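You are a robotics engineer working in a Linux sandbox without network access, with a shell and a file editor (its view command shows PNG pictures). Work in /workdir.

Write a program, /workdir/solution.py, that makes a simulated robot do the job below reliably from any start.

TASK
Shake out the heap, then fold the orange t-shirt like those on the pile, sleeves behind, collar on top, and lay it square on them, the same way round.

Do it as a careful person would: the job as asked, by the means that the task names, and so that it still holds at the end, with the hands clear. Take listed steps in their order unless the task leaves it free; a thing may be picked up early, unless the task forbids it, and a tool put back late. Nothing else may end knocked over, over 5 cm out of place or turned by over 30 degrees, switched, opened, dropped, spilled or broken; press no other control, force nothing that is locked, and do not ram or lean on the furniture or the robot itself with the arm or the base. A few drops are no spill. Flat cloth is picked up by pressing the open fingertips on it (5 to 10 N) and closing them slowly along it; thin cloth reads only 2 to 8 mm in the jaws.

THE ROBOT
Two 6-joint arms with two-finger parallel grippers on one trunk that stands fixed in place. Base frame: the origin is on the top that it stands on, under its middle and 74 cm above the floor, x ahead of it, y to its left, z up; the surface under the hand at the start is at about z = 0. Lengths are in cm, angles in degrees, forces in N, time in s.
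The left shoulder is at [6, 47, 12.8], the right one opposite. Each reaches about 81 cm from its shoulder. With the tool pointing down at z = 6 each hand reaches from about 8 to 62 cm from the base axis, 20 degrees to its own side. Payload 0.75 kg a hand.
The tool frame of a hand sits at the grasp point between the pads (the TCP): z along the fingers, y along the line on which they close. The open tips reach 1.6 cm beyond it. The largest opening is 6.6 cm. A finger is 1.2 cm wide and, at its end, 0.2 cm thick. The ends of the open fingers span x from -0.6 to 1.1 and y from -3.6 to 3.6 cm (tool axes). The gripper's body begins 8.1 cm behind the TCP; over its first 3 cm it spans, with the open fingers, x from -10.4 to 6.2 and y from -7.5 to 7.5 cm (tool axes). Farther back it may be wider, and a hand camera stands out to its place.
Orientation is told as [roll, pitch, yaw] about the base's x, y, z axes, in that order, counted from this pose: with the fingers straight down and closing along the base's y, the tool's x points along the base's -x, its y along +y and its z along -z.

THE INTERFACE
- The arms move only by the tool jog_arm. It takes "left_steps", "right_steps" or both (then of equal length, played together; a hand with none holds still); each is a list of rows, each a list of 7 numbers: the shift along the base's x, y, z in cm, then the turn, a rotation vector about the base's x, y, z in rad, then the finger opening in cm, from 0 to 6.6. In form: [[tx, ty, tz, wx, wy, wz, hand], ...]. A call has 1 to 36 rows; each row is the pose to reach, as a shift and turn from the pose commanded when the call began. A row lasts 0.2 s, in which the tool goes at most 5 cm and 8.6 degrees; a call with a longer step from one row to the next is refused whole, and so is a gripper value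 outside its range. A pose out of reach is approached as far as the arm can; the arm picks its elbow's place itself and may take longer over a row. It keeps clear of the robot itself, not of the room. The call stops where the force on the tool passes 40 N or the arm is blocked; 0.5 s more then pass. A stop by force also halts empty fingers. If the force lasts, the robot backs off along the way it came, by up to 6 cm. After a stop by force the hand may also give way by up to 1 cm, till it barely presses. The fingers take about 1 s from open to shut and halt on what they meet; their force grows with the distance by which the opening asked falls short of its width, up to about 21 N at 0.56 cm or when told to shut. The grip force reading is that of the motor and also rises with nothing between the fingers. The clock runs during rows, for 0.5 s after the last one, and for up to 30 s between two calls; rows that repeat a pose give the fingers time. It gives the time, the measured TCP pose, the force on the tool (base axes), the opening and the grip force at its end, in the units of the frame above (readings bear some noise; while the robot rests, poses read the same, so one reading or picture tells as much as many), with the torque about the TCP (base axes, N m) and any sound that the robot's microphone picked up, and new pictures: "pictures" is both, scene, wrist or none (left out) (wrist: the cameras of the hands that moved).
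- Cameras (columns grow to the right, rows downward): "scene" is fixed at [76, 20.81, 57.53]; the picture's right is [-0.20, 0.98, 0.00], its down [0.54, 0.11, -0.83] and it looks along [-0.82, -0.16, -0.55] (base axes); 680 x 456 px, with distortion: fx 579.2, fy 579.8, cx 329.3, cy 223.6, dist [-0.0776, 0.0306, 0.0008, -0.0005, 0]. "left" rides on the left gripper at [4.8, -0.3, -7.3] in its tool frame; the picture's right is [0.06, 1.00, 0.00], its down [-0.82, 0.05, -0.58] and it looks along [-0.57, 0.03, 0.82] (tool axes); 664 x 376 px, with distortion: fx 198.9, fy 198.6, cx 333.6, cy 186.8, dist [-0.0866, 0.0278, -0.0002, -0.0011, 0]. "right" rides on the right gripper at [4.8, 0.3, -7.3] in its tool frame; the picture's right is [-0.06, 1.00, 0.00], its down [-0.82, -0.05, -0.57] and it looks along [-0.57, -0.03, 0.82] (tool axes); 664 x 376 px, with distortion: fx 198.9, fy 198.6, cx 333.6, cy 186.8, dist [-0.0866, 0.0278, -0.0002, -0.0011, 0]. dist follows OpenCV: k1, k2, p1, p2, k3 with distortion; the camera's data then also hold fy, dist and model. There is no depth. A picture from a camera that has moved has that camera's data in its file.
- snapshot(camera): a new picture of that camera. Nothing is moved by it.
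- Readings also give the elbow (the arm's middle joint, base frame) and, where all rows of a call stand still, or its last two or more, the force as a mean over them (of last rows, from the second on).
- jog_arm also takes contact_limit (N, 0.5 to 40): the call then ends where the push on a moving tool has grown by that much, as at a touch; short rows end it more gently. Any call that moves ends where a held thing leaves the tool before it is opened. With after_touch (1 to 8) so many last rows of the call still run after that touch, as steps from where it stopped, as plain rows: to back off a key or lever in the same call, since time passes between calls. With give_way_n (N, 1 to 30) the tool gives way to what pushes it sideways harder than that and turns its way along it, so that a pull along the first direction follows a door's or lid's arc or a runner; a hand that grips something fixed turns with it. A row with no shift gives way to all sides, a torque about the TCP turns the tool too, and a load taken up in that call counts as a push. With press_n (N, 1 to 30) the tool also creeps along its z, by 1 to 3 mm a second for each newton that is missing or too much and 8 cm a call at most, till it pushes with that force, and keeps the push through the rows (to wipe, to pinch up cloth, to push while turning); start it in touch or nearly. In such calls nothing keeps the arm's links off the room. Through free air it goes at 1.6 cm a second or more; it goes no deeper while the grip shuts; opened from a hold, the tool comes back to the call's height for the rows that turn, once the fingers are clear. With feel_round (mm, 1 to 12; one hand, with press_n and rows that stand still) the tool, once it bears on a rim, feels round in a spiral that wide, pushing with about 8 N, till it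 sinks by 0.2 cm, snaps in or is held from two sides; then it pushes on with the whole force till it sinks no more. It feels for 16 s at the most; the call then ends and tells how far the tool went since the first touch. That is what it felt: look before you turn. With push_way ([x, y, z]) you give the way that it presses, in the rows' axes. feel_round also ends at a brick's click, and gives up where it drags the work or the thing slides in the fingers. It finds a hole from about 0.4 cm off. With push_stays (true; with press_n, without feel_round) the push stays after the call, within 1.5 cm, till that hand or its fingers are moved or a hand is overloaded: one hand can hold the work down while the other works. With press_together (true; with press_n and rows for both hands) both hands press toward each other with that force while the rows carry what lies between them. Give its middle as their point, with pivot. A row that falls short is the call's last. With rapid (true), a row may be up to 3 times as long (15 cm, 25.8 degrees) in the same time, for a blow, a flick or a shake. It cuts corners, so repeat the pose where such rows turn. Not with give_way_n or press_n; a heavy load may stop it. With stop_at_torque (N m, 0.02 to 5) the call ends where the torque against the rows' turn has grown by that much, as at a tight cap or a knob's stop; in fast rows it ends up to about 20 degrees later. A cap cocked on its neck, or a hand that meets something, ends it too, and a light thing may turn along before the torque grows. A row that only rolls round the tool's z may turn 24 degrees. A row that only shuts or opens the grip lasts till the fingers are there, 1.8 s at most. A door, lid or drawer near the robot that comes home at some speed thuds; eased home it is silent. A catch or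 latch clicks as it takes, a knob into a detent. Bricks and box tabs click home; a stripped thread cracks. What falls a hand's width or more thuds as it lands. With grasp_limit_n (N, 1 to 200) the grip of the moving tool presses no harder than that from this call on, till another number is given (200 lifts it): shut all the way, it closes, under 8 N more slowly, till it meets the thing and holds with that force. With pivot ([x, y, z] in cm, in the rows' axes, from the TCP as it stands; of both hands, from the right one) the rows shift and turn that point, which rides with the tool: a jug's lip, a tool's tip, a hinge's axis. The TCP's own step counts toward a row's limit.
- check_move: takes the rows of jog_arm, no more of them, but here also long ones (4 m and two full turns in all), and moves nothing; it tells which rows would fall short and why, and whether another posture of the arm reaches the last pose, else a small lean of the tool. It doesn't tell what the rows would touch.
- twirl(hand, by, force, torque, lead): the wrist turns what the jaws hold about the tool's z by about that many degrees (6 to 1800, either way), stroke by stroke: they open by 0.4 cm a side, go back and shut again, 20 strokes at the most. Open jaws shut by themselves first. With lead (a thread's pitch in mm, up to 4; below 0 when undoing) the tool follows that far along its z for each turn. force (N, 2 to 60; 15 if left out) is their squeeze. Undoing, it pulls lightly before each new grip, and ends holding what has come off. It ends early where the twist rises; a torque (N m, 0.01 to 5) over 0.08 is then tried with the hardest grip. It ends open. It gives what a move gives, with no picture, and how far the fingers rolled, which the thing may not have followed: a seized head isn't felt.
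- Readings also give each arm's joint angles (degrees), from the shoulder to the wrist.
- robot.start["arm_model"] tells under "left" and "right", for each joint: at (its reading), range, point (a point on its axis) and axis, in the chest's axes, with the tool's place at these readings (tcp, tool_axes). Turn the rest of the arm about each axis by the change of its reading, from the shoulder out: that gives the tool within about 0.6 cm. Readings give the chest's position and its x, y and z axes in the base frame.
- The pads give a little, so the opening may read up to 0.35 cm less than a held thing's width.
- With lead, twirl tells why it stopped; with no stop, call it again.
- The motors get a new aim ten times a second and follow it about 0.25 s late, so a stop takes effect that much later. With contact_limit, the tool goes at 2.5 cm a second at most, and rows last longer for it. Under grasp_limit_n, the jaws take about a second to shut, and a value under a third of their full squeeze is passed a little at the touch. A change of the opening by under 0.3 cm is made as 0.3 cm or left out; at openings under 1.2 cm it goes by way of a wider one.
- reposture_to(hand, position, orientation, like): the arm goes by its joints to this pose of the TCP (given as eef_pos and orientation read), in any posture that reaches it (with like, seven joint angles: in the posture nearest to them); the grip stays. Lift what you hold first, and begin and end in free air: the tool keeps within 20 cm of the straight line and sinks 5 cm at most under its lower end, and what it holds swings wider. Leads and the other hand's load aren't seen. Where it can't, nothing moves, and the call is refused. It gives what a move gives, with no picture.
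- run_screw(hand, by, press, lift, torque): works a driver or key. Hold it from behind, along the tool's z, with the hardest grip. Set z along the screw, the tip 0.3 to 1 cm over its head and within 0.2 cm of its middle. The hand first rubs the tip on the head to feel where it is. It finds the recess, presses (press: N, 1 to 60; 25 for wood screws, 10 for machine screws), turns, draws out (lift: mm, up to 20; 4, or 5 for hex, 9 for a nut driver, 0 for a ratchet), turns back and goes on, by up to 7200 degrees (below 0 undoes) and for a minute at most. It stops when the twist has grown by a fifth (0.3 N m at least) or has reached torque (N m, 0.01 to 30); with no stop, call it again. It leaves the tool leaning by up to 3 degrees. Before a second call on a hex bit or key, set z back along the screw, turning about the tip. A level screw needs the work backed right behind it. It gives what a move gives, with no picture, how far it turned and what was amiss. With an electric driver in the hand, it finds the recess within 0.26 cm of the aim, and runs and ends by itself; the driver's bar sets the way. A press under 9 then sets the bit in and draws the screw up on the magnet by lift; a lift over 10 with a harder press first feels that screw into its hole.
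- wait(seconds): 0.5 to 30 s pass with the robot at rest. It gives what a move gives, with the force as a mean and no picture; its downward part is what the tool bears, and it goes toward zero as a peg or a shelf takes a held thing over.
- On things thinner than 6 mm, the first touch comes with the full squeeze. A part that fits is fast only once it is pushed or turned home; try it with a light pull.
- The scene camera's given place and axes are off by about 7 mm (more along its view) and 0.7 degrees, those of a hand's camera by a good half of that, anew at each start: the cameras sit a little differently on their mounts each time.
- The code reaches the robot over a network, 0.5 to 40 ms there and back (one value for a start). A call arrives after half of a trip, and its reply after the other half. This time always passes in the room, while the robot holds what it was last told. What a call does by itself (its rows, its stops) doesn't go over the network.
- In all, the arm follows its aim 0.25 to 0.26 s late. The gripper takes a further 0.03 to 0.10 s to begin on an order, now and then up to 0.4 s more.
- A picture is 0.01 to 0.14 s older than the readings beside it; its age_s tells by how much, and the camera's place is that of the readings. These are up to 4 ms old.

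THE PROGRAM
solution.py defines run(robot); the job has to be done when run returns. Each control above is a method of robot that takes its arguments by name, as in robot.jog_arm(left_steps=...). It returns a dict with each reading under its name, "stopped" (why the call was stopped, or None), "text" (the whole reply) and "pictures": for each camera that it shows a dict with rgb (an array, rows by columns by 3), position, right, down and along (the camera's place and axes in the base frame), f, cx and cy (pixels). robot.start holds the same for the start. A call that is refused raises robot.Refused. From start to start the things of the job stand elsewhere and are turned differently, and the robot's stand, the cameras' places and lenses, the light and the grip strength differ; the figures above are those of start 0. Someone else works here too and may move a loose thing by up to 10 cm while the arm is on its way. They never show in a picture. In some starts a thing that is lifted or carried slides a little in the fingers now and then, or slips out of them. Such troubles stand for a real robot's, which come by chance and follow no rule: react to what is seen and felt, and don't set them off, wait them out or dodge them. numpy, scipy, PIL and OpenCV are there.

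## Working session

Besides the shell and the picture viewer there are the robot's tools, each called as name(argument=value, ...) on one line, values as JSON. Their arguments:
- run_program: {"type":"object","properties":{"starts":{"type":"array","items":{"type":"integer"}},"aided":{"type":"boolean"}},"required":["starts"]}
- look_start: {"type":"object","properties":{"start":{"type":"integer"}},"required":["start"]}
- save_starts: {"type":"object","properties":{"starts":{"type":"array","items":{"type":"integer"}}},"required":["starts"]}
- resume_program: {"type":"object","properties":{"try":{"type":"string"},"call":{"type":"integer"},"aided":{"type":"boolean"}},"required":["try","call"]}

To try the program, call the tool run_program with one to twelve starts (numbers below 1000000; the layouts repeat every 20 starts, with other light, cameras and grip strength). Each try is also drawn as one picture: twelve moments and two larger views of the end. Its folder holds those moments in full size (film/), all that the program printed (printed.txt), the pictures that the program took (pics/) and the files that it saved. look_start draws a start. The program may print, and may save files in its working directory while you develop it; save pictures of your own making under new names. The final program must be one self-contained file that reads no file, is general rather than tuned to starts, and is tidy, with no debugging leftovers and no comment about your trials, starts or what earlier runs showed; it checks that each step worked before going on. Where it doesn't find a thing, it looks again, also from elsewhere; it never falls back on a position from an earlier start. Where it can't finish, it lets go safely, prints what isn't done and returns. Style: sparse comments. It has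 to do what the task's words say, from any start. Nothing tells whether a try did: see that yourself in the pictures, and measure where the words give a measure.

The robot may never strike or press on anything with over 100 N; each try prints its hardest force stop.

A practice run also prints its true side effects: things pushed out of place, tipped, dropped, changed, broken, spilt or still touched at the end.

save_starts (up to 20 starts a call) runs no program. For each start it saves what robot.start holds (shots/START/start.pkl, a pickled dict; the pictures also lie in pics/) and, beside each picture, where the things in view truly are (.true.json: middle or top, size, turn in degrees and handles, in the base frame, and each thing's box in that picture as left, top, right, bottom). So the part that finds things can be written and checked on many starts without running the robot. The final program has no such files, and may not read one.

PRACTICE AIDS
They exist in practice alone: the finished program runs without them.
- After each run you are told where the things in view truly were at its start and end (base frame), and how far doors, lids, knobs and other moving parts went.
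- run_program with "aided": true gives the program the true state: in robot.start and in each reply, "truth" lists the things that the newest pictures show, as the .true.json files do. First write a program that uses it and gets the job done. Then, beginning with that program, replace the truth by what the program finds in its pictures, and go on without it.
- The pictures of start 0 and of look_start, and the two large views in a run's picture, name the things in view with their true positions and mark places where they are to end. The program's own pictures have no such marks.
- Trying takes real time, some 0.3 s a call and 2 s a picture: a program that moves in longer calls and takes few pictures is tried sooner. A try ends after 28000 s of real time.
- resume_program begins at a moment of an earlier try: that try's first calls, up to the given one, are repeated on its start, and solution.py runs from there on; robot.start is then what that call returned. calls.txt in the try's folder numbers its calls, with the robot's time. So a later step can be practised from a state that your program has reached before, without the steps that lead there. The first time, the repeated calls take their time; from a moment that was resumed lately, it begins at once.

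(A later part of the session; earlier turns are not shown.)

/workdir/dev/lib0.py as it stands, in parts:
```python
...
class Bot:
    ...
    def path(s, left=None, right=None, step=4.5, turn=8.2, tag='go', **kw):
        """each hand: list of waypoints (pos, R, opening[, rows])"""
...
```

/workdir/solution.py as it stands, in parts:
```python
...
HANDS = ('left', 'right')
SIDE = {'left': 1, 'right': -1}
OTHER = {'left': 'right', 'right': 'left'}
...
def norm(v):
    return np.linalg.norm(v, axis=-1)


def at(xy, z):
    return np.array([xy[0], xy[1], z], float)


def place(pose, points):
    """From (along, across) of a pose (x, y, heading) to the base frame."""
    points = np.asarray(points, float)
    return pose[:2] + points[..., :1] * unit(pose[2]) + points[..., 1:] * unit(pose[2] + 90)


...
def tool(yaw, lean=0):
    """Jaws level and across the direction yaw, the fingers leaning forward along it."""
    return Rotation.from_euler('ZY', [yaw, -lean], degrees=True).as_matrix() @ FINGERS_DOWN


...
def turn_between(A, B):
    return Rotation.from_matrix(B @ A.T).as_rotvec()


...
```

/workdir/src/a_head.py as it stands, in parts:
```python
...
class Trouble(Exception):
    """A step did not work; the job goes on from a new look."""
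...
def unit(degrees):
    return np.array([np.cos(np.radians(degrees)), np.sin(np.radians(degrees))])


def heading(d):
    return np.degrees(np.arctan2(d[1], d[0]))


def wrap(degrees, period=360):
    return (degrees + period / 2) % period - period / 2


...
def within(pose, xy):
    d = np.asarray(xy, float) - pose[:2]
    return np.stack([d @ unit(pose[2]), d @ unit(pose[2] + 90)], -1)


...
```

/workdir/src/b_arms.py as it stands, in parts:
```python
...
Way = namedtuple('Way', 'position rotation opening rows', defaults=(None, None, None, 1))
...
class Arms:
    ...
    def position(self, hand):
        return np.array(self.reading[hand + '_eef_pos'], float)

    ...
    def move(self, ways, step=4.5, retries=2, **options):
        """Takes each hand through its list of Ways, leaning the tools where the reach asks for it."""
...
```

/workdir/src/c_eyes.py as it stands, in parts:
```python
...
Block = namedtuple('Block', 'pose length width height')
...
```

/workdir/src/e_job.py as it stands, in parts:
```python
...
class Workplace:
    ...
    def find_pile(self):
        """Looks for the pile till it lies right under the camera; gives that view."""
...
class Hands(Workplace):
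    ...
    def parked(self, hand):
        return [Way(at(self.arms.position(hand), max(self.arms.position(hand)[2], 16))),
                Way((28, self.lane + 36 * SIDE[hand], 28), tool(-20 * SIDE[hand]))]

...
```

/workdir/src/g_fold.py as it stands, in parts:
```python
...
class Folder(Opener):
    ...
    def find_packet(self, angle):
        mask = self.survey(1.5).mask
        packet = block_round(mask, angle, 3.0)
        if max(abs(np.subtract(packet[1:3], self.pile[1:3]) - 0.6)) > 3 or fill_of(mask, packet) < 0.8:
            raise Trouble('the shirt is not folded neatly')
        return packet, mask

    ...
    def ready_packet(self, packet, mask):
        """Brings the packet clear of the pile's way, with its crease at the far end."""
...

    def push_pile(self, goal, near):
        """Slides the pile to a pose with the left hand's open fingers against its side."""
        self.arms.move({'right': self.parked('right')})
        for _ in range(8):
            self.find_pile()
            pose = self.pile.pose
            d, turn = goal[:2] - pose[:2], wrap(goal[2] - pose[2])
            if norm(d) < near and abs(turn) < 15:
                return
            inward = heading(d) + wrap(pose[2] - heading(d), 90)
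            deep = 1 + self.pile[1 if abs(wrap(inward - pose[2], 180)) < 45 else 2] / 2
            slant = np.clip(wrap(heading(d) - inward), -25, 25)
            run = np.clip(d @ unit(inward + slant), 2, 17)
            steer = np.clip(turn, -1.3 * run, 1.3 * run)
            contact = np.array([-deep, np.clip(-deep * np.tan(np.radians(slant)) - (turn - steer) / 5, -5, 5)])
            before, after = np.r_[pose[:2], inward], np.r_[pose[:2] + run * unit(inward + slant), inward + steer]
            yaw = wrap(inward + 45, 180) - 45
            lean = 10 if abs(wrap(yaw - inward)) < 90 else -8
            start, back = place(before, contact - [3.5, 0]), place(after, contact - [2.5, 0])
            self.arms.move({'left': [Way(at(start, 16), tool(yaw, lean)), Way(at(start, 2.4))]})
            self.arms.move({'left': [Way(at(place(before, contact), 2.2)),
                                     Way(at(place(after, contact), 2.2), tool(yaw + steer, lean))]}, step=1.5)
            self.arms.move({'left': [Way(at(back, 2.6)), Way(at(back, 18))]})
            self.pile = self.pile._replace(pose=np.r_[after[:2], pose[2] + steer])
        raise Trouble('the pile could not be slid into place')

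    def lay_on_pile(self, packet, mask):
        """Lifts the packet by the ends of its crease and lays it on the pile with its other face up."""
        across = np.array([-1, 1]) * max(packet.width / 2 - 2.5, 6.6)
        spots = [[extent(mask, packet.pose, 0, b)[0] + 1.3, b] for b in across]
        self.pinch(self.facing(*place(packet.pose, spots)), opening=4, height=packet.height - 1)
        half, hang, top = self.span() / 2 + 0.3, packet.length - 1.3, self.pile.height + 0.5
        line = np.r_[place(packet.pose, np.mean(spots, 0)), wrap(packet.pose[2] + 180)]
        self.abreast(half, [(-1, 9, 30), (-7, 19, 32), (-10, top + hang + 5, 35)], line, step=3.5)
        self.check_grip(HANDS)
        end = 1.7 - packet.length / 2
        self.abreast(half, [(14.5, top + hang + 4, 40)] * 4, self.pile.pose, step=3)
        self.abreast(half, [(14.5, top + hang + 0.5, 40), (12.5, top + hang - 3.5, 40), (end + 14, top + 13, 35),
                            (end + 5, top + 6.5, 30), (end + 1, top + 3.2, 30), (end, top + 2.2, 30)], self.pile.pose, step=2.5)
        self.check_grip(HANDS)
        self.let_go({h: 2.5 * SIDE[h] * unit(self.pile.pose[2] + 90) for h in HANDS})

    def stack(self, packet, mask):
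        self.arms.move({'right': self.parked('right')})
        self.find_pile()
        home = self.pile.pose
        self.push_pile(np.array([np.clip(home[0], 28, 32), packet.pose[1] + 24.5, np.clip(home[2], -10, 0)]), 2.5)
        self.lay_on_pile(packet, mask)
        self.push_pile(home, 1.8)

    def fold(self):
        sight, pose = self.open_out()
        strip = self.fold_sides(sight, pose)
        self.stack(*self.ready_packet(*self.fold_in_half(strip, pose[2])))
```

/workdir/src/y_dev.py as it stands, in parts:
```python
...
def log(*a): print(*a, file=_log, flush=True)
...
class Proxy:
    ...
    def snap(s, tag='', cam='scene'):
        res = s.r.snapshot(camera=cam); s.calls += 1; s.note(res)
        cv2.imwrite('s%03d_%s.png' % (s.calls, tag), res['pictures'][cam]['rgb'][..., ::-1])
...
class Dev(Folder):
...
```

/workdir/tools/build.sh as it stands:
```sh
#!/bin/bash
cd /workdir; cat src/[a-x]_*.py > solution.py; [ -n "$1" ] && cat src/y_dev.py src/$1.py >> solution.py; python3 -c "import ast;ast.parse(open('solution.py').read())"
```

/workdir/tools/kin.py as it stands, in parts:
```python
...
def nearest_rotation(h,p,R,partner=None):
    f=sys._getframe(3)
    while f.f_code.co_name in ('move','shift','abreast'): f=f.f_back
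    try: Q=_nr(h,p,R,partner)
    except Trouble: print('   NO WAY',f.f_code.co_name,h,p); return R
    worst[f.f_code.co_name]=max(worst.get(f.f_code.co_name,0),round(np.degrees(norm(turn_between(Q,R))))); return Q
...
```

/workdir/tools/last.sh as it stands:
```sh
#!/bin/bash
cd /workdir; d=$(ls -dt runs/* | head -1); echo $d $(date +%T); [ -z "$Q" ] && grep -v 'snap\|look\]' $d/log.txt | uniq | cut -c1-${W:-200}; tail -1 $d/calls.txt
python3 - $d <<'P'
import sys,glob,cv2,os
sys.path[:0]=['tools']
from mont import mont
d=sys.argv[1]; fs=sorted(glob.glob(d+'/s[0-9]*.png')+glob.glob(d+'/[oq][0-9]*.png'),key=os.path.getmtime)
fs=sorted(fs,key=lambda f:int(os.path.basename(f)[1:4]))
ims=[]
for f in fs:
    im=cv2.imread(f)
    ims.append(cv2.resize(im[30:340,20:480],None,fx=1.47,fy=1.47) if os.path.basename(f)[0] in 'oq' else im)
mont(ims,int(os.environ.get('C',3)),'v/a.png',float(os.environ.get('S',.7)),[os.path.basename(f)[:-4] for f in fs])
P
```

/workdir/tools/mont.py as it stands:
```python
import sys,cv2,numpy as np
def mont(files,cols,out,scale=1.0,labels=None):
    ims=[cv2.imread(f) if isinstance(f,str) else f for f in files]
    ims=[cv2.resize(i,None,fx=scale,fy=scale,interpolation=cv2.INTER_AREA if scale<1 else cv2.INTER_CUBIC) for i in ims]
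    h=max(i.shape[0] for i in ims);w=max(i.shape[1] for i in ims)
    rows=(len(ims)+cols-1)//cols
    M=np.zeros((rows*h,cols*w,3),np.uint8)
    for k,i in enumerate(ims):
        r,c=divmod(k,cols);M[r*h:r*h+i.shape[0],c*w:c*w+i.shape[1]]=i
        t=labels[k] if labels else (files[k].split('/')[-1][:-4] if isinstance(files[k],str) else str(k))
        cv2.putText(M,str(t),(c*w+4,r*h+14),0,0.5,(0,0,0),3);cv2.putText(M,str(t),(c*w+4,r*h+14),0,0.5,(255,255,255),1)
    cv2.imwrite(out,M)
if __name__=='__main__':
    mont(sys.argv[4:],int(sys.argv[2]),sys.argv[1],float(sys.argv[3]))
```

```bash
cd /workdir; cat runs/031_start2/log.txt | cut -c1-260; tail -30 runs/031_start2/calls.txt | cut -c1-200; ls runs/031_start2 runs/031_start2/film
```

```text
#1 [look] t=263.6 r=3 n=2 l [24.8 10.4 32.7] [-1  0  1] F[-2  6 -6] w6.6 | r [ 18.  -18.3  30.6] [-1  0  0] F[ 1  0 -4] w6.37
#2 [look] t=265.9 r=8 n=8 l [40.8  9.9 24. ] [-2 -7  0] F[-4  5 -1] w6.6 | r [ 45.8 -18.4  24.3] [3 0 0] F[-7 -6 -4] w6.37
SURVEY o002 area 352 print 0 [43.4 -3.9  4.3] [21.9 18.1] fill 0.89 (0.24, 4.7)
#3 [set_down] t=270.0 r=17 n=16 l [43.4  3.9  3.8] [  0 -28 -90] F[0 0 3] w3.89 | r [ 43.2 -11.6   4.1] [  1 -28  90] F[2 1 2] w3.96
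#4 [slide_packet] t=273.2 r=47 n=13 l [31.9 -1.2  2.7] [  0 -28 -89] F[ 6 -4  4] w3.89 | r [ 31.6 -15.7   2.6] [  0 -29  89] F[6 3 7] w3.93
#5 [slide_packet] t=274.3 r=56 n=3 l [31.  -1.3 11.2] [ -1 -26 -90] F[ 0 -1 -3] w3.89 | r [ 30.7 -16.   11.1] [  1 -27  89] F[ 0  0 -2] w3.96
#6 [look] t=277.3 r=62 n=12 l [25.1  9.3 33.9] [ 2 -2 -1] F[-4  8 -6] w6.6 | r [ 18.3 -17.9  31.8] [-2 -1  1] F[-1 -4 -4] w6.37
#7 [look] t=279.3 r=67 n=7 l [40.8 10.1 23.9] [-2 -7  0] F[-6  7 -4] w6.6 | r [ 45.9 -18.3  23.7] [2 0 0] F[-7 -6 -5] w6.37
SURVEY o007 area 360 print 0 [31.7 -8.6  0.3] [22.5 17.6] fill 0.91 (0.25, 4.5)
#8 [set_down] t=284.4 r=77 n=20 l [37.2 -2.8  3.9] [  -1  -29 -122] F[-1 -1  2] w3.89 | r [ 26.3 -14.    4.3] [  1 -28  59] F[-1  2  2] w3.8
#9 [slide_packet] t=287.9 r=112 n=14 l [26.2 -3.1  2.5] [  0 -28 -58] F[-2  6  2] w3.89 | r [ 35.5 -14.    3. ] [  1 -29 121] F[-6 -4  7] w3.83
#10 [slide_packet] t=289.1 r=124 n=3 l [26.1 -3.2 10.7] [  1 -26 -59] F[ 1 -1 -3] w3.89 | r [ 35.8 -14.2  11.4] [  2 -28 121] F[-1 -1 -3] w4.12
#11 [look] t=292.8 r=136 n=16 l [24.9  9.3 33.9] [ 0 -2  0] F[-4  7 -6] w6.4 | r [ 18.4 -18.2  32.2] [-3  0  1] F[-2 -5 -5] w6.57
#12 [look] t=295.1 r=140 n=7 l [40.9 10.  24. ] [-2 -7  1] F[-1  1  1] w6.4 | r [ 46.  -18.2  23.8] [2 0 0] F[-9 -6 -5] w6.57
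SURVEY o012 area 351 print 0 [30.3 -9.2 -4.5] [18.  21.8] fill 0.89 (0.24, 4.6)
#13 [set_down] t=300.0 r=148 n=20 l [35.7 -3.4  3.9] [  -1  -28 -121] F[1 0 3] w3.99 | r [ 24.8 -14.7   4.4] [  1 -29  58] F[0 0 2] w3.93
#14 [slide_packet] t=303.5 r=179 n=14 l [26.1 -3.1  2.2] [  0 -28 -59] F[-2  6  2] w4.03 | r [ 35.4 -14.2   3. ] [  1 -28 121] F[-6 -3  7] w3.96
#15 [slide_packet] t=304.6 r=186 n=3 l [26.1 -3.2 10.4] [  1 -26 -59] F[ 1 -2 -3] w3.99 | r [ 35.6 -14.3  11.3] [  2 -28 121] F[ 0  0 -3] w3.93
#16 [look] t=308.4 r=192 n=16 l [24.9  9.3 33.9] [ 0 -2  0] F[-3  8 -6] w6.6 | r [ 18.4 -18.1  32.2] [-3  0  1] F[-2 -4 -4] w6.4
#17 [look] t=310.4 r=197 n=7 l [40.9 10.  23.8] [-2 -7  0] F[-5  7 -3] w6.6 | r [ 45.7 -18.3  23.7] [1 0 0] F[-8 -5 -3] w6.4
SURVEY o017 area 350 print 0 [ 30.8  -9.4 -14.5] [22.3 17.7] fill 0.89 (0.24, 4.4)
#18 [stack] t=312.9 r=200 n=8 r [ 28.6 -39.6  28.4] [ 1  0 20] F[4 1 2] w6.4
#19 [look] t=314.8 r=203 n=7 l [28.  34.6 37.4] [ 1 -4  0] F[ 3 -2  4] w6.6
PILE [ 34.2  34.9 -18.3] [21.8 18.6  3.6] true ([35.4, 35.0, 3.1], -20.0)
#20 [push_pile] t=315.9 r=204 n=2 r [ 27.9 -40.3  28.1] [ 0  0 20] F[5 0 3] w6.4
#21 [look] t=316.7 r=206 n=1 l [27.2 35.1 37. ] [ 1 -4  0] F[ 4 -2  4] w6.6
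PILE [ 34.3  35.  -19.3] [21.8 18.3  3.6] true ([35.4, 35.0, 3.1], -20.0)
#22 [push_pile] t=321.0 r=211 n=18 l [36.1 48.8  2.7] [  -1  -11 -109] F[1 0 2] w6.6
#23 [push_pile] t=324.6 r=216 n=15 l [31.8 29.6  2. ] [   0   -9 -100] F[-2  3  2] w6.6
#24 [push_pile] t=326.1 r=218 n=5 l [32.  30.  17.2] [  -1  -10 -100] F[ 1  1 -4] w6.6
#25 [look] t=329.2 r=223 n=13 l [25.6 18.  37.5] [-1 -3  0] F[-2  5 -6] w6.6
PILE [ 31.6  18.8 -18.1] [21.9 18.2  3.6] true ([32.1, 18.2, 3.1], -18.0)
#26 [push_pile] t=333.6 r=229 n=18 l [31.  33.2  3. ] [  -1  -10 -108] F[0 0 3] w6.6
#27 [push_pile] t=335.4 r=231 n=6 l [29.9 30.6  1.9] [  -2   -8 -106] F[-2  2  2] w6.6
      > stopped in row 6 (left hand): the force on the tool passed its limit at 49 N (the readings are from after the stop); the commanded pose is now the measured one
91 260.4 s jog_arm
92 262.2 s jog_arm
93 262.7 s snapshot
94 263.6 s jog_arm
95 265.9 s jog_arm
96 270.0 s jog_arm
97 273.2 s jog_arm
98 274.3 s jog_arm
99 277.3 s jog_arm
100 279.3 s jog_arm
101 284.4 s jog_arm
102 287.9 s jog_arm
103 289.1 s jog_arm
104 292.8 s jog_arm
105 295.1 s jog_arm
106 300.0 s jog_arm
107 303.5 s jog_arm
108 304.6 s jog_arm
109 308.4 s jog_arm
110 310.4 s jog_arm
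111 312.9 s jog_arm
112 314.8 s jog_arm
113 315.9 s jog_arm
114 316.7 s jog_arm
115 321.0 s jog_arm
116 324.6 s jog_arm
117 326.1 s jog_arm
118 329.2 s jog_arm
119 333.6 s jog_arm
120 335.4 s jog_arm
runs/031_start2:
calls.txt
film
film.png
log.txt
o002.pkl
o002.png
o007.pkl
o007.png
o012.pkl
o012.png
o017.pkl
o017.png
pics
printed.txt
q019.png
q021.png
q025.png
solution.py

runs/031_start2/film:
00_152s.png
01_161s.png
02_182s.png
03_193s.png
04_207s.png
05_226s.png
06_255s.png
07_263s.png
08_277s.png
09_293s.png
10_326s.png
11_335s.png
```

View /workdir/runs/031_start2/film/11_335s.png

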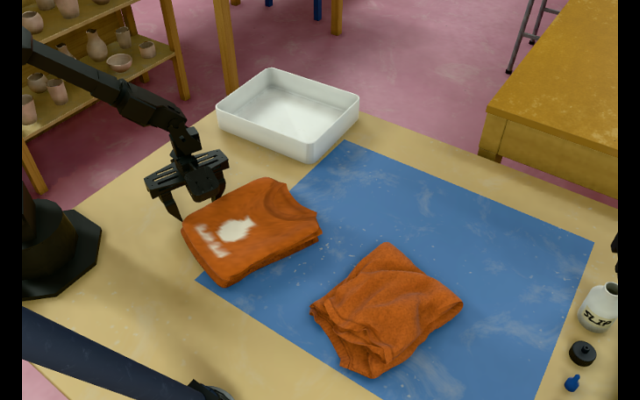

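```bash
cd /workdir; cat runs/031_start2/printed.txt | tail -20; ls shots/2 shots/2/pics; cat shots/2/pics/*scene.true.json | head -120
```

```text
Traceback (most recent call last):
  File "solution.py", line 1096, in run
    job.stack(*job.ready_packet(*job.find_packet(0)))
    ~~~~~~~~~^^^^^^^^^^^^^^^^^^^^^^^^^^^^^^^^^^^^^^^^
  File "solution.py", line 1003, in stack
    self.push_pile(np.array([np.clip(home[0], 28, 32), packet.pose[1] + 24.5, np.clip(home[2], -10, 0)]), 2.5)
    ~~~~~~~~~~~~~~^^^^^^^^^^^^^^^^^^^^^^^^^^^^^^^^^^^^^^^^^^^^^^^^^^^^^^^^^^^^^^^^^^^^^^^^^^^^^^^^^^^^^^^^^^^^
  File "solution.py", line 977, in push_pile
    self.arms.move({'left': [Way(at(place(before, contact), 2.2)),
    ~~~~~~~~~~~~~~^^^^^^^^^^^^^^^^^^^^^^^^^^^^^^^^^^^^^^^^^^^^^^^^
  File "solution.py", line 192, in move
    raise Trouble(self.reading['stopped'])
<run_path>.Trouble: stopped in row 6 (left hand): the force on the tool passed its limit at 49 N (the readings are from after the stop); the commanded pose is now the measured one
shots/2:
pics
start.pkl

shots/2/pics:
000_left.json
000_left.png
000_left.true.json
000_right.json
000_right.png
000_right.true.json
000_scene.json
000_scene.png
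000_scene.true.json
{"time_s": 0.0, "things": [{"name": "orange t-shirt", "centre": [29.5, -2.0, 3.2], "corners": [[39.3, -4.5, 0.6], [30.6, 7.3, 0.5], [19.9, 3.9, 1.1], [29.0, -13.2, 0.8]], "top_z": 10.9, "own_corners": [[22.5, -2.2, 0.2], [28.6, -2.1, 0.2], [32.5, -11.6, 0.1], [23.8, 6.0, 0.5]], "lies_open": 0.19, "neck": [37.9, -1.8, 0.3], "box": [274, 267, 441, 380]}, {"name": "folded orange t-shirt", "centre": [35.4, 35.0, 3.1], "size": [18.9, 22.9, 2.1], "yaw": -110.0, "tilt": 0, "foot_top_z": [2.1, 4.2], "box": [130, 159, 273, 258]}, {"name": "folded orange t-shirt", "centre": [34.8, 34.6, 1.0], "size": [18.9, 22.9, 2.1], "yaw": -113.0, "tilt": 0, "foot_top_z": [-0.2, 2.2], "box": [131, 212, 272, 269]}, {"name": "nozzle cap", "centre": [30.2, -38.8, 1.0], "size": [1.5, 1.5, 2.0], "yaw": -90.0, "tilt": 0, "foot_top_z": [0.0, 2.0]}, {"name": "trailer nozzle", "centre": [35.0, -38.8, 1.7], "size": [1.8, 1.8, 3.4], "yaw": -90.0, "tilt": 0, "foot_top_z": [0.0, 3.4], "box": [618, 427, 636, 447]}, {"name": "trailer lid", "centre": [40.8, -38.8, 1.3], "size": [3.5, 3.5, 2.5], "yaw": -90.0, "tilt": 0, "foot_top_z": [0.0, 2.5], "box": [624, 388, 651, 419]}, {"name": "slip trailer bottle", "centre": [48.5, -38.8, 4.2], "size": [5.2, 5.2, 8.4], "yaw": -90.0, "tilt": 0, "foot_top_z": [0.0, 8.4], "box": [664, 368, 675, 377]}, {"name": "shirt basket", "centre": [64.1, 34.2, 3.0], "size": [27.0, 22.0, 6.0], "yaw": -88.0, "tilt": 0, "foot_top_z": [0.0, 6.0], "box": [220, 82, 385, 188]}]}
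```

```bash
cd /workdir; cat tools/kin.py; cat tools/fake.py; tools/build.sh; cat > /tmp/feas.py <<'E'
import sys; sys.path.insert(0,'/workdir')
from solution import *
def tilt(hand,p,R,partner):
    try: R2=nearest_rotation(hand,p,R,partner)
    except Trouble: return 99
    return np.degrees(norm(turn_between(R,R2)))
hang,top,end,half=21,4.1,-9.4,7
stops=[(14.5, top + hang + 4, 40),(14.5, top + hang + 0.5, 40), (12.5, top + hang - 3.5, 40), (end + 14, top + 13, 35),(end + 5, top + 6.5, 30), (end + 1, top + 3.2, 30), (end, top + 2.2, 30)]
for hd in (-25,-15,0,12,25):
  print('heading',hd,' (worst tilt aloft / at end)')
  for y in (12,15,18,21,24,27):
    row=[]
    for x in (24,27,30,33,36,39):
        line=np.array([x,y,hd]); T=[]
        for a,z,lean in stops:
            P={h:at(place(line,[a,half*SIDE[h]]),z) for h in HANDS}
            T.append(max(tilt(h,P[h],tool(hd-86*SIDE[h],lean),P[OTHER[h]]) for h in HANDS))
        row.append('%2d/%2d'%(max(T[:4]),max(T[4:])))
    print(y,' '.join(row))
E
python3 /tmp/feas.py
```

```text
exec(open('/workdir/tools/fake.py').read())
import traceback
class K(Folder):
    def survey(s,z=.6):
        s.look_over_mat(); m=s.script.pop(0) if len(s.script)>1 else s.script[0]; return Sight(m,m&False)
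    def find_pile(s): s.look({'left': at(s.pile.pose[:2]-[7,0],37)})
    def slide_packet(s,packet,goal):
        d=goal[:2]-packet.pose[:2]; turn=np.clip(wrap(goal[2]-packet.pose[2]),-90,90) if norm(d)<9 else 0
        s.script=[filled(rectangle(np.r_[goal[:2],packet.pose[2]+turn],22.5,19))]; return super().slide_packet(packet,goal)
_nr=nearest_rotation; worst={}
def nearest_rotation(h,p,R,partner=None):
    f=sys._getframe(3)
    while f.f_code.co_name in ('move','shift','abreast'): f=f.f_back
    try: Q=_nr(h,p,R,partner)
    except Trouble: print('   NO WAY',f.f_code.co_name,h,p); return R
    worst[f.f_code.co_name]=max(worst.get(f.f_code.co_name,0),round(np.degrees(norm(turn_between(Q,R))))); return Q
for mat,pile in (((32,-7.5),(25.5,26.5,12)),((42,2.5),(32.6,45.7,11)),((42,-7.5),(31.8,26.6,22)),((42,-7.5),(35.4,35,-20)),((42,2.5),(31.5,34.9,22))):
  for ang in (0,180):
    j=K(Proxy(Fake())); j.mat=np.r_[mat,0,48,55]; j.pile=Block(np.array(pile,float),22.2,18.3,3.6); j.choose_lane(); worst.clear()
    pose=np.array([35.5,j.lane,ang]); flat=filled(place(pose,PATTERN))
    try:
        j.script=[flat]; sight=j.survey()
        j.shake_out('left',j.stance('left',(30,0),0)); j.shake_out('right',j.stance('right',(30,0),0))
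        t=j.hem_pair(flat,pose,.7); j.lay_face_down(sight,t)
        j.spread(j.facing(np.array([20,j.lane+21]),np.array([20,j.lane-21])),62,20,38); j.spread(j.facing(np.array([20,j.lane+9]),np.array([20,j.lane-9])),62,20,38)
        t0=j.arms.reading['t']
        j.smooth(pose)
        j.script=[filled(rectangle(pose,43.5,19)),filled(rectangle(np.r_[place(pose,[10.5,0]),ang],22.5,19))]
        j.stack(*j.ready_packet(*j.fold_in_half(j.fold_sides(sight,pose),ang)))
        print(mat,pile,ang,'t',round(j.arms.reading['t']-t0),{k:v for k,v in worst.items() if v>4})
    except Exception: print(mat,pile,ang,traceback.format_exc()[-700:])
# kinematic stand-in: replays stored pictures, checks row limits
import sys,pickle,glob,os,time
os.makedirs('/tmp/fake',exist_ok=True); src=open('/workdir/solution.py').read(); os.chdir('/tmp/fake')
if os.path.exists('log.txt'): os.remove('log.txt')
exec(src)
class Fake:
    Refused=Exception
    def __init__(s,k=3):
        s.start=pickle.load(open(f'/workdir/shots/{k}/start.pkl','rb')); s.s=dict(s.start); s.s['pictures']={}
    def jog_arm(s,**kw):
        r=dict(s.s); k=3 if kw.get('rapid') else 1
        for h in HANDS:
            rows=kw.get(h+'_steps')
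            if rows is None: continue
            a=np.array(rows); assert 1<=len(a)<=36
            assert norm(np.diff(np.r_[np.zeros((1,3)),a[:,:3]],axis=0)).max()<=5*k
            Rs=Rotation.from_rotvec(np.r_[np.zeros((1,3)),a[:,3:6]]); assert np.degrees((Rs[1:]*Rs[:-1].inv()).magnitude()).max()<=8.6*k
            R0=Rotation.from_euler('xyz',r[h+'_orientation'],degrees=True)
            for i in range(len(a)):
                if not can_take(h,r[h+'_eef_pos']+a[i,:3],((Rs[i+1]*R0).as_matrix()@FINGERS_DOWN)[None],-0.7)[0]: log('   INFEASIBLE',h,i,r[h+'_eef_pos']+a[i,:3])
            r[h+'_eef_pos']=list(r[h+'_eef_pos']+a[-1,:3]); r[h+'_orientation']=list((Rs[-1]*R0).as_euler('xyz',degrees=True)); r[h+'_gripper_width']=max(.4,round(a[-1,6],1))
        r['t']+=len(a)*.2+.5; r['text']='t:'; s.s=r; return r
heading -25  (worst tilt aloft / at end)
12  0/34  0/24  6/15 14/ 6 20/ 0 28/ 0
15  0/36  0/26  4/18 10/10 18/ 0 24/ 0
18  0/38  1/29  6/20 10/12 15/ 4 21/ 0
21  4/46  8/32 12/22 15/14 22/ 6 28/ 6
24 12/48 15/34 20/24 24/18 29/14 38/14
27 20/52 24/40 28/36 34/26 46/24 38/24
heading -15  (worst tilt aloft / at end)
12  0/24  0/16  2/ 8  7/ 0 12/ 0 18/ 0
15  0/26  4/17  8/10 12/ 1 18/ 0 24/ 0
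18  6/29 10/20 14/12 20/ 4 24/ 0 32/ 0
21 12/32 15/22 20/14 26/ 6 32/ 0 42/ 3
24 20/34 24/26 28/15 36/ 8 48/ 8 42/12
27 28/40 32/28 40/22 43/14 50/18 99/19
heading 0  (worst tilt aloft / at end)
12  6/ 9 12/ 2 15/ 0 22/ 0 30/ 0 36/ 0
15 12/12 18/ 3 24/ 0 30/ 0 36/ 0 44/ 0
18 20/15 24/ 6 30/ 0 36/ 0 46/ 0 50/ 0
21 26/18 32/ 7 38/ 0 41/ 0 46/ 0 99/ 4
24 36/20 41/12 48/ 2 48/ 4 99/ 8 99/12
27 50/22 46/14 99/10 99/12 99/15 99/20
heading 12  (worst tilt aloft / at end)
12 20/ 3 24/ 0 29/ 0 36/ 0 44/ 0 53/ 0
15 26/ 1 32/ 0 38/ 0 46/ 0 53/ 0 53/ 0
18 34/ 3 40/ 0 48/ 0 50/ 0 55/ 0 99/ 0
21 43/ 6 52/ 0 69/ 0 99/ 0 99/ 2 99/ 7
24 52/ 7 53/ 0 99/ 2 99/ 6 99/ 9 99/14
27 99/ 9 99/ 7 99/ 9 99/14 99/17 99/24
heading 25  (worst tilt aloft / at end)
12 34/14 40/ 6 48/ 0 55/ 0 59/ 0 74/ 0
15 42/12 50/ 4 57/ 0 55/ 0 99/ 0 99/ 0
18 51/10 56/ 2 59/ 0 99/ 0 99/ 2 99/ 6
21 53/ 8 99/ 0 99/ 0 99/ 4 99/ 7 99/14
24 99/ 6 99/ 3 99/ 8 99/12 99/15 99/22
27 99/10 99/12 99/15 99/20 99/24 99/29
```

```bash
cd /workdir; python3 - <<'E'
import re
s=open('src/g_fold.py').read()
a=s.index("    def push_pile"); b=s.index("    def lay_on_pile")
new='''    def push_pile(self, goal):
        """One push toward a pose, with the left hand's open fingers against the pile's side."""
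        pose = self.pile.pose
        d, turn = goal[:2] - pose[:2], wrap(goal[2] - pose[2])
        inward = heading(d) + wrap(pose[2] - heading(d), 90)
        deep = 1 + self.pile[1 if abs(wrap(inward - pose[2], 180)) < 45 else 2] / 2
        slant = np.clip(wrap(heading(d) - inward), -20, 20)
        run = np.clip(d @ unit(inward + slant), 2, 12)
        steer = np.clip(turn, -1.6 * run, 1.6 * run)
        contact = np.array([-deep, np.clip(-deep * np.tan(np.radians(slant)) - 2.8 * steer / run, -5, 5)])
        before, after = np.r_[pose[:2], inward], np.r_[pose[:2] + run * unit(inward + slant), inward + steer]
        yaw = wrap(inward + 45, 180) - 45
        lean = 10 if abs(wrap(yaw - inward)) < 90 else -8
        start = place(before, contact - [3.5, 0])
        with suppress(Trouble):
            self.arms.move({'left': [Way(at(start, 16), tool(yaw, lean)), Way(at(start, 3))]})
            self.arms.move({'left': [Way(at(place(before, contact), 2.9)),
                                     Way(at(place(after, contact), 2.9), tool(yaw + steer, lean))]}, step=1.2)
            self.pile = self.pile._replace(pose=np.r_[after[:2], pose[2] + steer])
        back = self.arms.position('left') - at(2.5 * unit(inward + steer), 0)
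        self.arms.move({'left': [Way(back), Way(at(back, 18))]})
        self.find_pile()

    def slide_pile(self, goal, near):
        for _ in range(10):
            if norm(goal[:2] - self.pile.pose[:2]) < near and abs(wrap(goal[2] - self.pile.pose[2])) < 10:
                return
            self.push_pile(goal)
        raise Trouble('the pile could not be slid into place')

'''
s=s[:a]+new+s[b:]
open('src/g_fold.py','w').write(s)
E
cat > src/z2.py <<'E'
def run(robot):
    job = Dev(robot)
    job.mat = np.array([42.43, -7.62, 0.45, 48.24, 55.29]); job.pile = Block(np.array([34.4, 35, -18.8]), 22.2, 18.4, 3.6); job.lane = -4.17
    job.arms.move({'right': job.parked('right')}); job.find_pile()
    for goal in ((30,15,0),(32,36,20),(28,15,0),(34,35,-20)):
        log('GOAL',goal)
        try: job.slide_pile(np.array(goal,float),2.2)
        except Trouble as e: log('TROUBLE',e)
E
tools/build.sh z2
```

```text
(no output)
```

resume_program(try="031_start2", call=110, aided=true)

```text
start 2: the program ran to its end; ended at 442 s after 50 calls; force stops 4, the hardest at 49 N; side effects: none; picture: runs/032_start2/film.png
truly, at the start (base frame, cm): orange t-shirt middle [29.5, -2.0, 3.2], its own corners (two of the hem, then the upper outer ends) [[22.5, -2.2, 0.2], [28.6, -2.1, 0.2], [32.5, -11.6, 0.1], [23.8, 6.0, 0.5]], the middle of its top edge [37.9, -1.8, 0.3], 19% lying open; folded orange t-shirt middle [35.4, 35.0, 3.1], turned -110.0 degrees; folded orange t-shirt middle [34.8, 34.6, 1.0], turned -113.0 degrees; nozzle cap middle [30.2, -38.8, 1.0], turned -90.0 degrees; trailer nozzle middle [35.0, -38.8, 1.7], turned -90.0 degrees; trailer lid middle [40.8, -38.8, 1.3], turned -90.0 degrees; slip trailer bottle middle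 [48.5, -38.8, 4.2], turned -90.0 degrees; shirt basket middle [64.1, 34.2, 3.0], turned -88.0 degrees
truly, at the end (base frame, cm): orange t-shirt middle [31.8, -9.8, 1.4], its own corners (two of the hem, then the upper outer ends) [[24.0, -6.1, 0.4], [23.5, -10.1, 1.0], [31.4, -5.1, 1.3], [30.2, -11.4, 2.7]], the middle of its top edge [21.7, -5.4, 0.2], 24% lying open; nozzle cap middle [30.2, -38.8, 1.0], turned -90.0 degrees; trailer nozzle middle [35.0, -38.8, 1.7], turned -90.0 degrees; trailer lid middle [40.8, -38.8, 1.3], turned -90.0 degrees; slip trailer bottle middle [48.5, -38.8, 4.2], turned -90.0 degrees; purple towel middle [40.5, -55.8, 2.4], its own corners [[32.3, -57.4, 0.7], [42.9, -48.2, 0.8], [54.0, -58.1, 0.7], [34.3, -66.0, 1.0]], 30% lying open; teal tray middle [42.0, -56.5, 2.0], turned 0.0 degrees; folded orange t-shirt middle [33.0, 35.9, 3.1], turned -113.0 degrees; folded orange t-shirt middle [33.4, 35.5, 1.0], turned -112.0 degrees
```

```bash
cd /workdir; C=5 S=.45 tools/last.sh
```

```text
runs/032_start2 14:42:33
#1 [run] t=312.6 r=3 n=8 r [ 28.6 -39.6  28.5] [ 1  0 20] F[4 1 2] w6.4
PILE [ 34.2  35.  -18.8] [21.8 18.5  3.6] true ([35.4, 35.0, 3.1], -20.0)
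GOAL (30, 15, 0)
#3 [push_pile] t=318.7 r=11 n=17 l [33.4 50.   3.4] [   0  -11 -109] F[ 0 -1  2] w6.6
#4 [push_pile] t=322.4 r=17 n=16 l [26.6 33.7  2.5] [ -1 -10 -90] F[ 3 -1 -1] w6.6
#5 [push_pile] t=324.0 r=20 n=5 l [26.7 36.  17.6] [ -1 -10 -90] F[ 0 -1 -2] w6.6
PILE [33.4 23.7  6.2] [22.6 17.9  3.6] true ([34.3, 23.6, 3.1], 5.0)
#7 [push_pile] t=330.4 r=29 n=14 l [36.8 37.5  3.6] [ -1 -10 -84] F[0 0 2] w6.6
#8 [push_pile] t=333.2 r=33 n=11 l [36.4 25.6  2.6] [  0 -10 -90] F[-3  3  2] w6.6
#9 [push_pile] t=334.8 r=35 n=5 l [36.1 27.3 16.8] [ -2  -9 -90] F[ 2  0 -3] w6.6
PILE [31.4 15.5 -5.8] [21.8 18.1  3.6] true ([32.0, 15.2, 3.1], -7.0)
GOAL (32, 36, 20)
#11 [push_pile] t=341.8 r=45 n=17 l [34.8  1.6  3.2] [ -1   8 -96] F[ 1 -1  2] w6.6
#12 [push_pile] t=345.4 r=51 n=15 l [38.7 18.8  1.9] [ -1   9 -77] F[ 6 -6 -2] w6.6
#13 [push_pile] t=346.9 r=55 n=5 l [39.6 16.4 17.5] [ -1  10 -76] F[ 2 -1 -2] w6.6
PILE [31.9 28.1 14.2] [22.1 18.   3.6] true ([32.6, 28.0, 3.1], 13.0)
#15 [push_pile] t=353.1 r=64 n=13 l [34.4 15.3  3.7] [ -2   7 -75] F[1 0 2] w6.6
#16 [push_pile] t=355.7 r=69 n=10 l [34.5 26.2  2. ] [  0   9 -70] F[ 5 -5 -2] w6.6
#17 [push_pile] t=357.2 r=72 n=5 l [35.8 24.  17.5] [ -1  10 -70] F[ 2 -1 -3] w6.6
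PILE [31.8 35.8 17.5] [21.8 17.6  3.6] true ([32.7, 36.1, 3.1], 15.0)
GOAL (28, 15, 0)
#19 [push_pile] t=363.1 r=79 n=13 l [32.1 50.2  3.8] [ -1 -11 -72] F[1 0 2] w6.6
#20 [push_pile] t=366.8 r=86 n=16 l [36.2 34.4  2.6] [  0 -10 -90] F[-6  5  7] w6.6
#21 [push_pile] t=368.4 r=89 n=5 l [36.2 36.2 17.1] [ -1 -10 -90] F[ 1  0 -3] w6.6
PILE [ 31.2  25.1 -10.1] [21.9 18.   3.6] true ([31.7, 24.6, 3.1], -10.0)
#23 [push_pile] t=375.3 r=99 n=16 l [32.2 38.5  3.4] [  -1  -10 -100] F[ 1 -1  1] w6.6
#24 [push_pile] t=378.4 r=104 n=13 l [26.3 25.5  2.6] [  0  -9 -90] F[-2  4  2] w6.6
#25 [push_pile] t=380.0 r=107 n=5 l [26.4 27.6 17.4] [ -1  -9 -90] F[ 2 -1 -2] w6.6
PILE [28.5 15.  -7.9] [21.7 18.   3.6] true ([29.1, 14.7, 3.1], -9.0)
GOAL (34, 35, -20)
#27 [push_pile] t=387.1 r=117 n=16 l [22.6  2.4  3.3] [ -1   8 -98] F[0 0 2] w6.6
#28 [push_pile] t=390.4 r=125 n=14 l [24.  18.5  2.2] [  -1    8 -110] F[ 2 -4 -3] w6.6
#29 [push_pile] t=392.0 r=127 n=5 l [23.5 16.1 17.5] [  -1    9 -110] F[ 1 -2 -4] w6.6
PILE [ 33.2  25.1 -29.6] [22.1 18.   3.6] true ([33.7, 24.4, 3.1], -30.0)
#31 [push_pile] t=399.9 r=139 n=18 l [30.6 11.3  3.8] [  -2    7 -120] F[1 0 1] w6.6
#32 [push_pile] t=402.8 r=145 n=12 l [35.9 23.7  1.9] [  -1    8 -110] F[ 4 -5 -2] w6.6
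#33 [push_pile] t=404.4 r=147 n=5 l [35.4 21.4 17.5] [  -1    9 -110] F[ 2 -1 -2] w6.6
PILE [ 36.5  34.4 -25.6] [21.6 17.9  3.6] true ([37.7, 34.0, 3.1], -26.0)
#35 [push_pile] t=411.0 r=158 n=11 l [52.  32.4  7.4] [  0   7 -25] F[-4  1  0] w6.6
      > stopped in row 11 (left hand): the force on the tool passed its limit at 40 N (the readings are from after the stop); the commanded pose is now the measured one
#36 [push_pile] t=412.4 r=160 n=4 l [54.6 31.5 18.2] [  1   6 -25] F[-10   3  -2] w6.6
PILE [ 36.7  34.2 -24.1] [21.7 17.8  3.6] true ([37.7, 34.0, 3.1], -26.0)
#38 [push_pile] t=417.5 r=167 n=10 l [53.1 32.6  7.2] [  1   4 -23] F[0 0 1] w6.6
      > stopped in row 10 (left hand): the force on the tool passed its limit at 49 N (the readings are from after the stop); the commanded pose is now the measured one
#39 [push_pile] t=418.9 r=169 n=4 l [55.6 31.8 17.9] [  2   3 -22] F[-9  3 -2] w6.6
PILE [ 36.9  34.4 -24.9] [21.6 17.9  3.6] true ([37.7, 34.0, 3.1], -26.0)
#41 [push_pile] t=423.8 r=178 n=10 l [52.5 32.7  7.6] [  0   8 -24] F[-8  2  0] w6.6
      > stopped in row 10 (left hand): the force on the tool passed its limit at 40 N (the readings are from after the stop); the commanded pose is now the measured one
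#42 [push_pile] t=425.2 r=180 n=4 l [55.2 31.7 16.5] [  2   7 -25] F[ 6 -2 -1] w6.6
PILE [ 36.8  34.4 -25.8] [21.8 17.8  3.6] true ([37.7, 34.0, 3.1], -26.0)
#44 [push_pile] t=430.6 r=188 n=11 l [53.4 32.3  7.3] [  1   3 -24] F[-3  0  1] w6.6
      > stopped in row 11 (left hand): the force on the tool passed its limit at 45 N (the readings are from after the stop); the commanded pose is now the measured one
#45 [push_pile] t=431.9 r=191 n=4 l [55.8 31.3 17.8] [  2   2 -24] F[-6  3 -3] w6.6
PILE [ 36.8  34.4 -25.4] [21.7 17.8  3.6] true ([37.7, 34.0, 3.1], -26.0)
#47 [push_pile] t=436.8 r=199 n=10 l [52.3 32.5  3.4] [  0   8 -25] F[0 1 2] w6.6
#48 [push_pile] t=438.5 r=204 n=6 l [46.8 35.4  1.9] [  0   9 -21] F[ 9 -3  1] w6.6
#49 [push_pile] t=440.1 r=208 n=5 l [49.4 34.7 17.2] [  0  10 -21] F[ 2  0 -2] w6.6
PILE [ 32.3  36.  -21.8] [21.2 17.8  3.6] true ([33.0, 35.9, 3.1], -23.0)
160 442.0 s jog_arm
```

```bash
cd /workdir; python3 - <<'E'
s=open('src/g_fold.py').read()
a=s.index("    def push_pile"); b=s.index("    def lay_on_pile")
new='''    def push_pile(self, goal):
        """One push toward a pose, with the left hand's open fingers against a side of the pile."""
        pose = self.pile.pose
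        d, turn = goal[:2] - pose[:2], wrap(goal[2] - pose[2])
        side = np.sign(d @ unit(pose[2] + 90))
        inward, pushes = pose[2] + 90 * side, np.ceil(norm(d) / 13)
        aside = np.clip(wrap(heading(d) - inward) - turn / 2, -25, 25)
        slant = np.clip(aside, -10, 10)
        run = np.clip(d @ unit(inward + turn / 2 + aside) / pushes, 1.5, 13)
        steer = np.clip((turn / 2 + 2 * (aside - slant)) if pushes > 1 else (turn + aside - slant), -1.6 * run, 1.6 * run)
        contact = np.array([-self.pile.width / 2 - 1, np.clip(-0.1 * slant - 2.2 * steer / run, -5, 5) - 0.7 * side])
        before, after = np.r_[pose[:2], inward], np.r_[pose[:2] + run * unit(inward + steer / 2 + slant), inward + steer]
        yaw, lean, start = pose[2] - 90, -9 * side, place(before, contact - [3.5, 0])
        with suppress(Trouble):
            self.arms.move({'left': [Way(at(start, 16), tool(yaw, lean)), Way(at(start, 3))]})
            self.arms.move({'left': [Way(at(place(before, contact), 2.9)),
                                     Way(at(place(after, contact), 2.9), tool(yaw + steer, lean))]}, step=1.2)
            self.pile = self.pile._replace(pose=np.r_[after[:2], pose[2] + steer])
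        back = self.arms.position('left') - at(2.5 * unit(inward + steer), 0)
        self.arms.move({'left': [Way(back), Way(at(back, 18))]})
        self.find_pile()

    def slide_pile(self, goal, retreat):
        """Pushes the pile to a pose; where it arrives askew, it takes a new run from the side of retreat."""
        for _ in range(10):
            along, across = within(goal, self.pile.pose[:2])
            if abs(across) > 2:
                self.push_pile(goal)
            elif abs(along) > 3 or abs(wrap(goal[2] - self.pile.pose[2])) > 13:
                self.push_pile(np.r_[place(goal, [0, 11 * retreat]), goal[2]])
            else:
                return
        raise Trouble('the pile could not be slid into place')

'''
s=s[:a]+new+s[b:]
a=s.index("    def stack"); b=s.index("    def fold(self")
s=s[:a]+'''    def stack(self, packet, mask):
        self.arms.move({'right': self.parked('right')})
        self.find_pile()
        home, angle = self.pile.pose, np.clip(self.pile.pose[2], -15, -3)
        self.slide_pile(np.array([29.5 - 0.17 * angle, packet.pose[1] + 25, angle]), 1)
        self.lay_on_pile(packet, mask)
        self.arms.move({'right': self.parked('right')})
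        self.pile = self.pile._replace(height=self.pile.height + 2)
        self.find_pile()
        self.slide_pile(home, -1)

'''+s[b:]
open('src/g_fold.py','w').write(s)
E
cat > src/z2.py <<'E'
def run(robot):
    job = Dev(robot)
    job.mat = np.array([42.43, -7.62, 0.45, 48.24, 55.29]); job.pile = Block(np.array([34.4, 35, -18.8]), 22.2, 18.4, 3.6); job.lane = -4.17
    job.stack(*job.ready_packet(*job.find_packet(180)))
    job.arms.move({h: job.parked(h) for h in HANDS}); job.px.snap('end')
E
tools/build.sh z2
```

```text
(no output)
```

resume_program(try="031_start2", call=110, aided=true)

```text
start 2: the program ran to its end; ended at 397 s after 33 calls; force stops 0; side effects: none; picture: runs/033_start2/film.png
truly, at the start (base frame, cm): orange t-shirt middle [29.5, -2.0, 3.2], its own corners (two of the hem, then the upper outer ends) [[22.5, -2.2, 0.2], [28.6, -2.1, 0.2], [32.5, -11.6, 0.1], [23.8, 6.0, 0.5]], the middle of its top edge [37.9, -1.8, 0.3], 19% lying open; folded orange t-shirt middle [35.4, 35.0, 3.1], turned -110.0 degrees; folded orange t-shirt middle [34.8, 34.6, 1.0], turned -113.0 degrees; nozzle cap middle [30.2, -38.8, 1.0], turned -90.0 degrees; trailer nozzle middle [35.0, -38.8, 1.7], turned -90.0 degrees; trailer lid middle [40.8, -38.8, 1.3], turned -90.0 degrees; slip trailer bottle middle [48.5, -38.8, 4.2], turned -90.0 degrees; shirt basket middle [64.1, 34.2, 3.0], turned -88.0 degrees
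truly, at the end (base frame, cm): orange t-shirt middle [36.1, 34.8, 5.8], its own corners (two of the hem, then the upper outer ends) [[46.4, 35.8, 4.3], [40.2, 28.9, 5.6], [42.3, 37.8, 6.8], [41.5, 31.7, 5.2]], the middle of its top edge [47.0, 30.4, 4.7], 26% lying open; folded orange t-shirt middle [38.5, 33.9, 3.1], turned -113.0 degrees; nozzle cap middle [30.2, -38.8, 1.0], turned -90.0 degrees; trailer nozzle middle [35.0, -38.8, 1.7], turned -90.0 degrees; folded orange t-shirt middle [38.2, 34.0, 1.0], turned -112.0 degrees; trailer lid middle [40.8, -38.8, 1.3], turned -90.0 degrees; slip trailer bottle middle [48.5, -38.8, 4.2], turned -90.0 degrees; purple towel middle [40.5, -55.8, 2.4], its own corners [[32.3, -57.4, 0.7], [42.9, -48.2, 0.8], [54.0, -58.1, 0.7], [34.3, -66.0, 1.0]], 30% lying open; teal tray middle [42.0, -56.5, 2.0], turned 0.0 degrees; shirt basket middle [64.1, 34.2, 3.0], turned -88.0 degrees
```

```bash
cd /workdir; C=3 S=.7 tools/last.sh
```

```text
runs/033_start2 14:51:13
SURVEY o002 area 347 print 0 [ 30.8  -9.5 -14.5] [22.3 17.5] fill 0.89 (0.24, 4.4)
#3 [stack] t=315.5 r=12 n=7 r [ 27.9 -40.5  28.4] [ 1  0 19] F[5 0 3] w6.4
PILE [ 34.7  35.1 -19.7] [21.9 18.5  3.6] true ([35.4, 35.0, 3.1], -20.0)
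#5 [push_pile] t=321.5 r=22 n=17 l [38.2 48.5  3.5] [  -1  -10 -110] F[0 0 2] w6.6
#6 [push_pile] t=324.6 r=29 n=13 l [35.4 35.7  2.4] [   0   -9 -107] F[3 2 4] w6.6
#7 [push_pile] t=326.2 r=33 n=5 l [36.  37.8 17.3] [  -1   -9 -107] F[ 1  0 -4] w6.6
PILE [ 32.4  26.3 -25.6] [21.9 18.   3.6] true ([32.7, 25.8, 3.1], -26.0)
#9 [push_pile] t=333.9 r=45 n=18 l [34.7 40.1  3.5] [  -1  -10 -115] F[0 0 2] w6.6
#10 [push_pile] t=337.2 r=53 n=13 l [28.5 26.5  2.5] [ -1  -9 -98] F[-3  3  1] w6.6
#11 [push_pile] t=338.8 r=55 n=5 l [28.9 28.7 17.4] [ -1  -8 -98] F[ 2 -1 -3] w6.6
PILE [ 29.7  15.8 -15.6] [21.7 18.   3.6] true ([30.1, 15.5, 3.1], -17.0)
#13 [set_down] t=346.2 r=70 n=18 l [41.7 -4.6  3.5] [  -1  -30 -108] F[0 0 4] w4.03 | r [ 37.8 -19.1   3.7] [  0 -30  72] F[0 0 2] w4.12
#14 [pinch] t=350.4 r=104 n=8 l [41.7 -5.   3.1] [  -1  -30 -108] F[-6  8  7] w1.29 | r [ 37.7 -18.4   2.6] [  0 -31  72] F[-5 -3  8] w0.89
#15 [pinch] t=351.8 r=117 n=2 l [41.5 -4.7  3.9] [  -3  -29 -107] F[-2  2 -2] w0.79 | r [ 37.5 -18.7   4.1] [  1 -29  72] F[ 0  2 -5] w0.82
#16 [lay_on_pile] t=354.9 r=139 n=10 l [32.7 -2.7 29.9] [   2  -35 -100] F[ 2 -1 -2] w0.69 | r [ 29.1 -16.4  30.4] [  0 -35  72] F[ 1  0 -4] w0.82
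#17 [lay_on_pile] t=358.1 r=160 n=13 l [45.4 19.6 30.5] [   1  -41 -102] F[-6  2 -4] w0.69 | r [41.4  4.6 29.3] [  2 -48  70] F[ 0 -2  0] w0.82
#18 [lay_on_pile] t=362.5 r=210 n=17 l [23.  25.6  7.4] [   2  -31 -103] F[ 5 -2  6] w0.82 | r [19.2 10.7  6.9] [  9 -25  71] F[ 0 -7  2] w0.89
#19 [let_go] t=364.9 r=236 n=7 l [23.  28.1 18.3] [   0  -30 -102] F[ 1  0 -2] w3.04 | r [17.9  8.5 17.2] [ 12 -20  72] F[-1 -2 -3] w2.97
#20 [lay_on_pile] t=368.3 r=240 n=13 l [28.1 31.9 28.4] [  1   0 -20] F[-3  2 -3] w3.04 | r [ 28.1 -40.   29.4] [ 0 -1 20] F[ 1  1 -3] w2.97
LAID {'name': 'orange t-shirt', 'centre': [27.6, 15.9, 5.8], 'corners': [[40.8, 19.1, 5.6], [21.0, 26.3, 6.1], [16.3, 10.6, 5.8], [35.9, 4.4, 4.2]], 'top_z': 8.0, 'own_corners': [[37.7, 18.0, 4.3], [3
#22 [stack] t=369.3 r=243 n=2 r [ 28.1 -40.1  28.4] [ 0 -1 20] F[4 1 5] w2.97
PILE [ 28.7  15.8 -17. ] [22.8 17.8  5.6] true ([30.0, 15.5, 3.1], -17.0)
#24 [push_pile] t=375.1 r=253 n=17 l [25.2  2.8  3.3] [  -2    9 -107] F[ 0 -1  1] w6.6
#25 [push_pile] t=378.0 r=279 n=12 l [28.6 15.8  2.1] [  -1   10 -109] F[ 3 -6 -2] w6.6
#26 [push_pile] t=379.6 r=286 n=5 l [28.2 13.5 17.5] [  -1   10 -108] F[ 1 -1 -2] w6.6
PILE [ 32.8  24.6 -25.4] [23.  17.6  5.6] true ([34.0, 23.9, 3.1], -24.0)
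#28 [push_pile] t=387.2 r=296 n=18 l [29.8 11.3  3.9] [  -2    8 -115] F[ 0 -1  2] w6.6
#29 [push_pile] t=390.6 r=325 n=14 l [34.9 24.6  2. ] [  -1   10 -108] F[ 5 -5 -2] w6.6
#30 [push_pile] t=392.1 r=334 n=5 l [34.6 22.4 17.6] [  -1   10 -108] F[ 0 -1 -2] w6.6
PILE [ 36.4  34.3 -25. ] [22.2 17.5  5.6] true ([38.5, 33.9, 3.1], -23.0)
#32 [run] t=397.3 r=343 n=4 l [27.9 32.1 28.3] [  0   0 -20] F[ 4 -2  3] w6.6 | r [ 28.  -40.2  28.2] [ 0  0 20] F[2 1 4] w2.97
143 397.3 s snapshot
```

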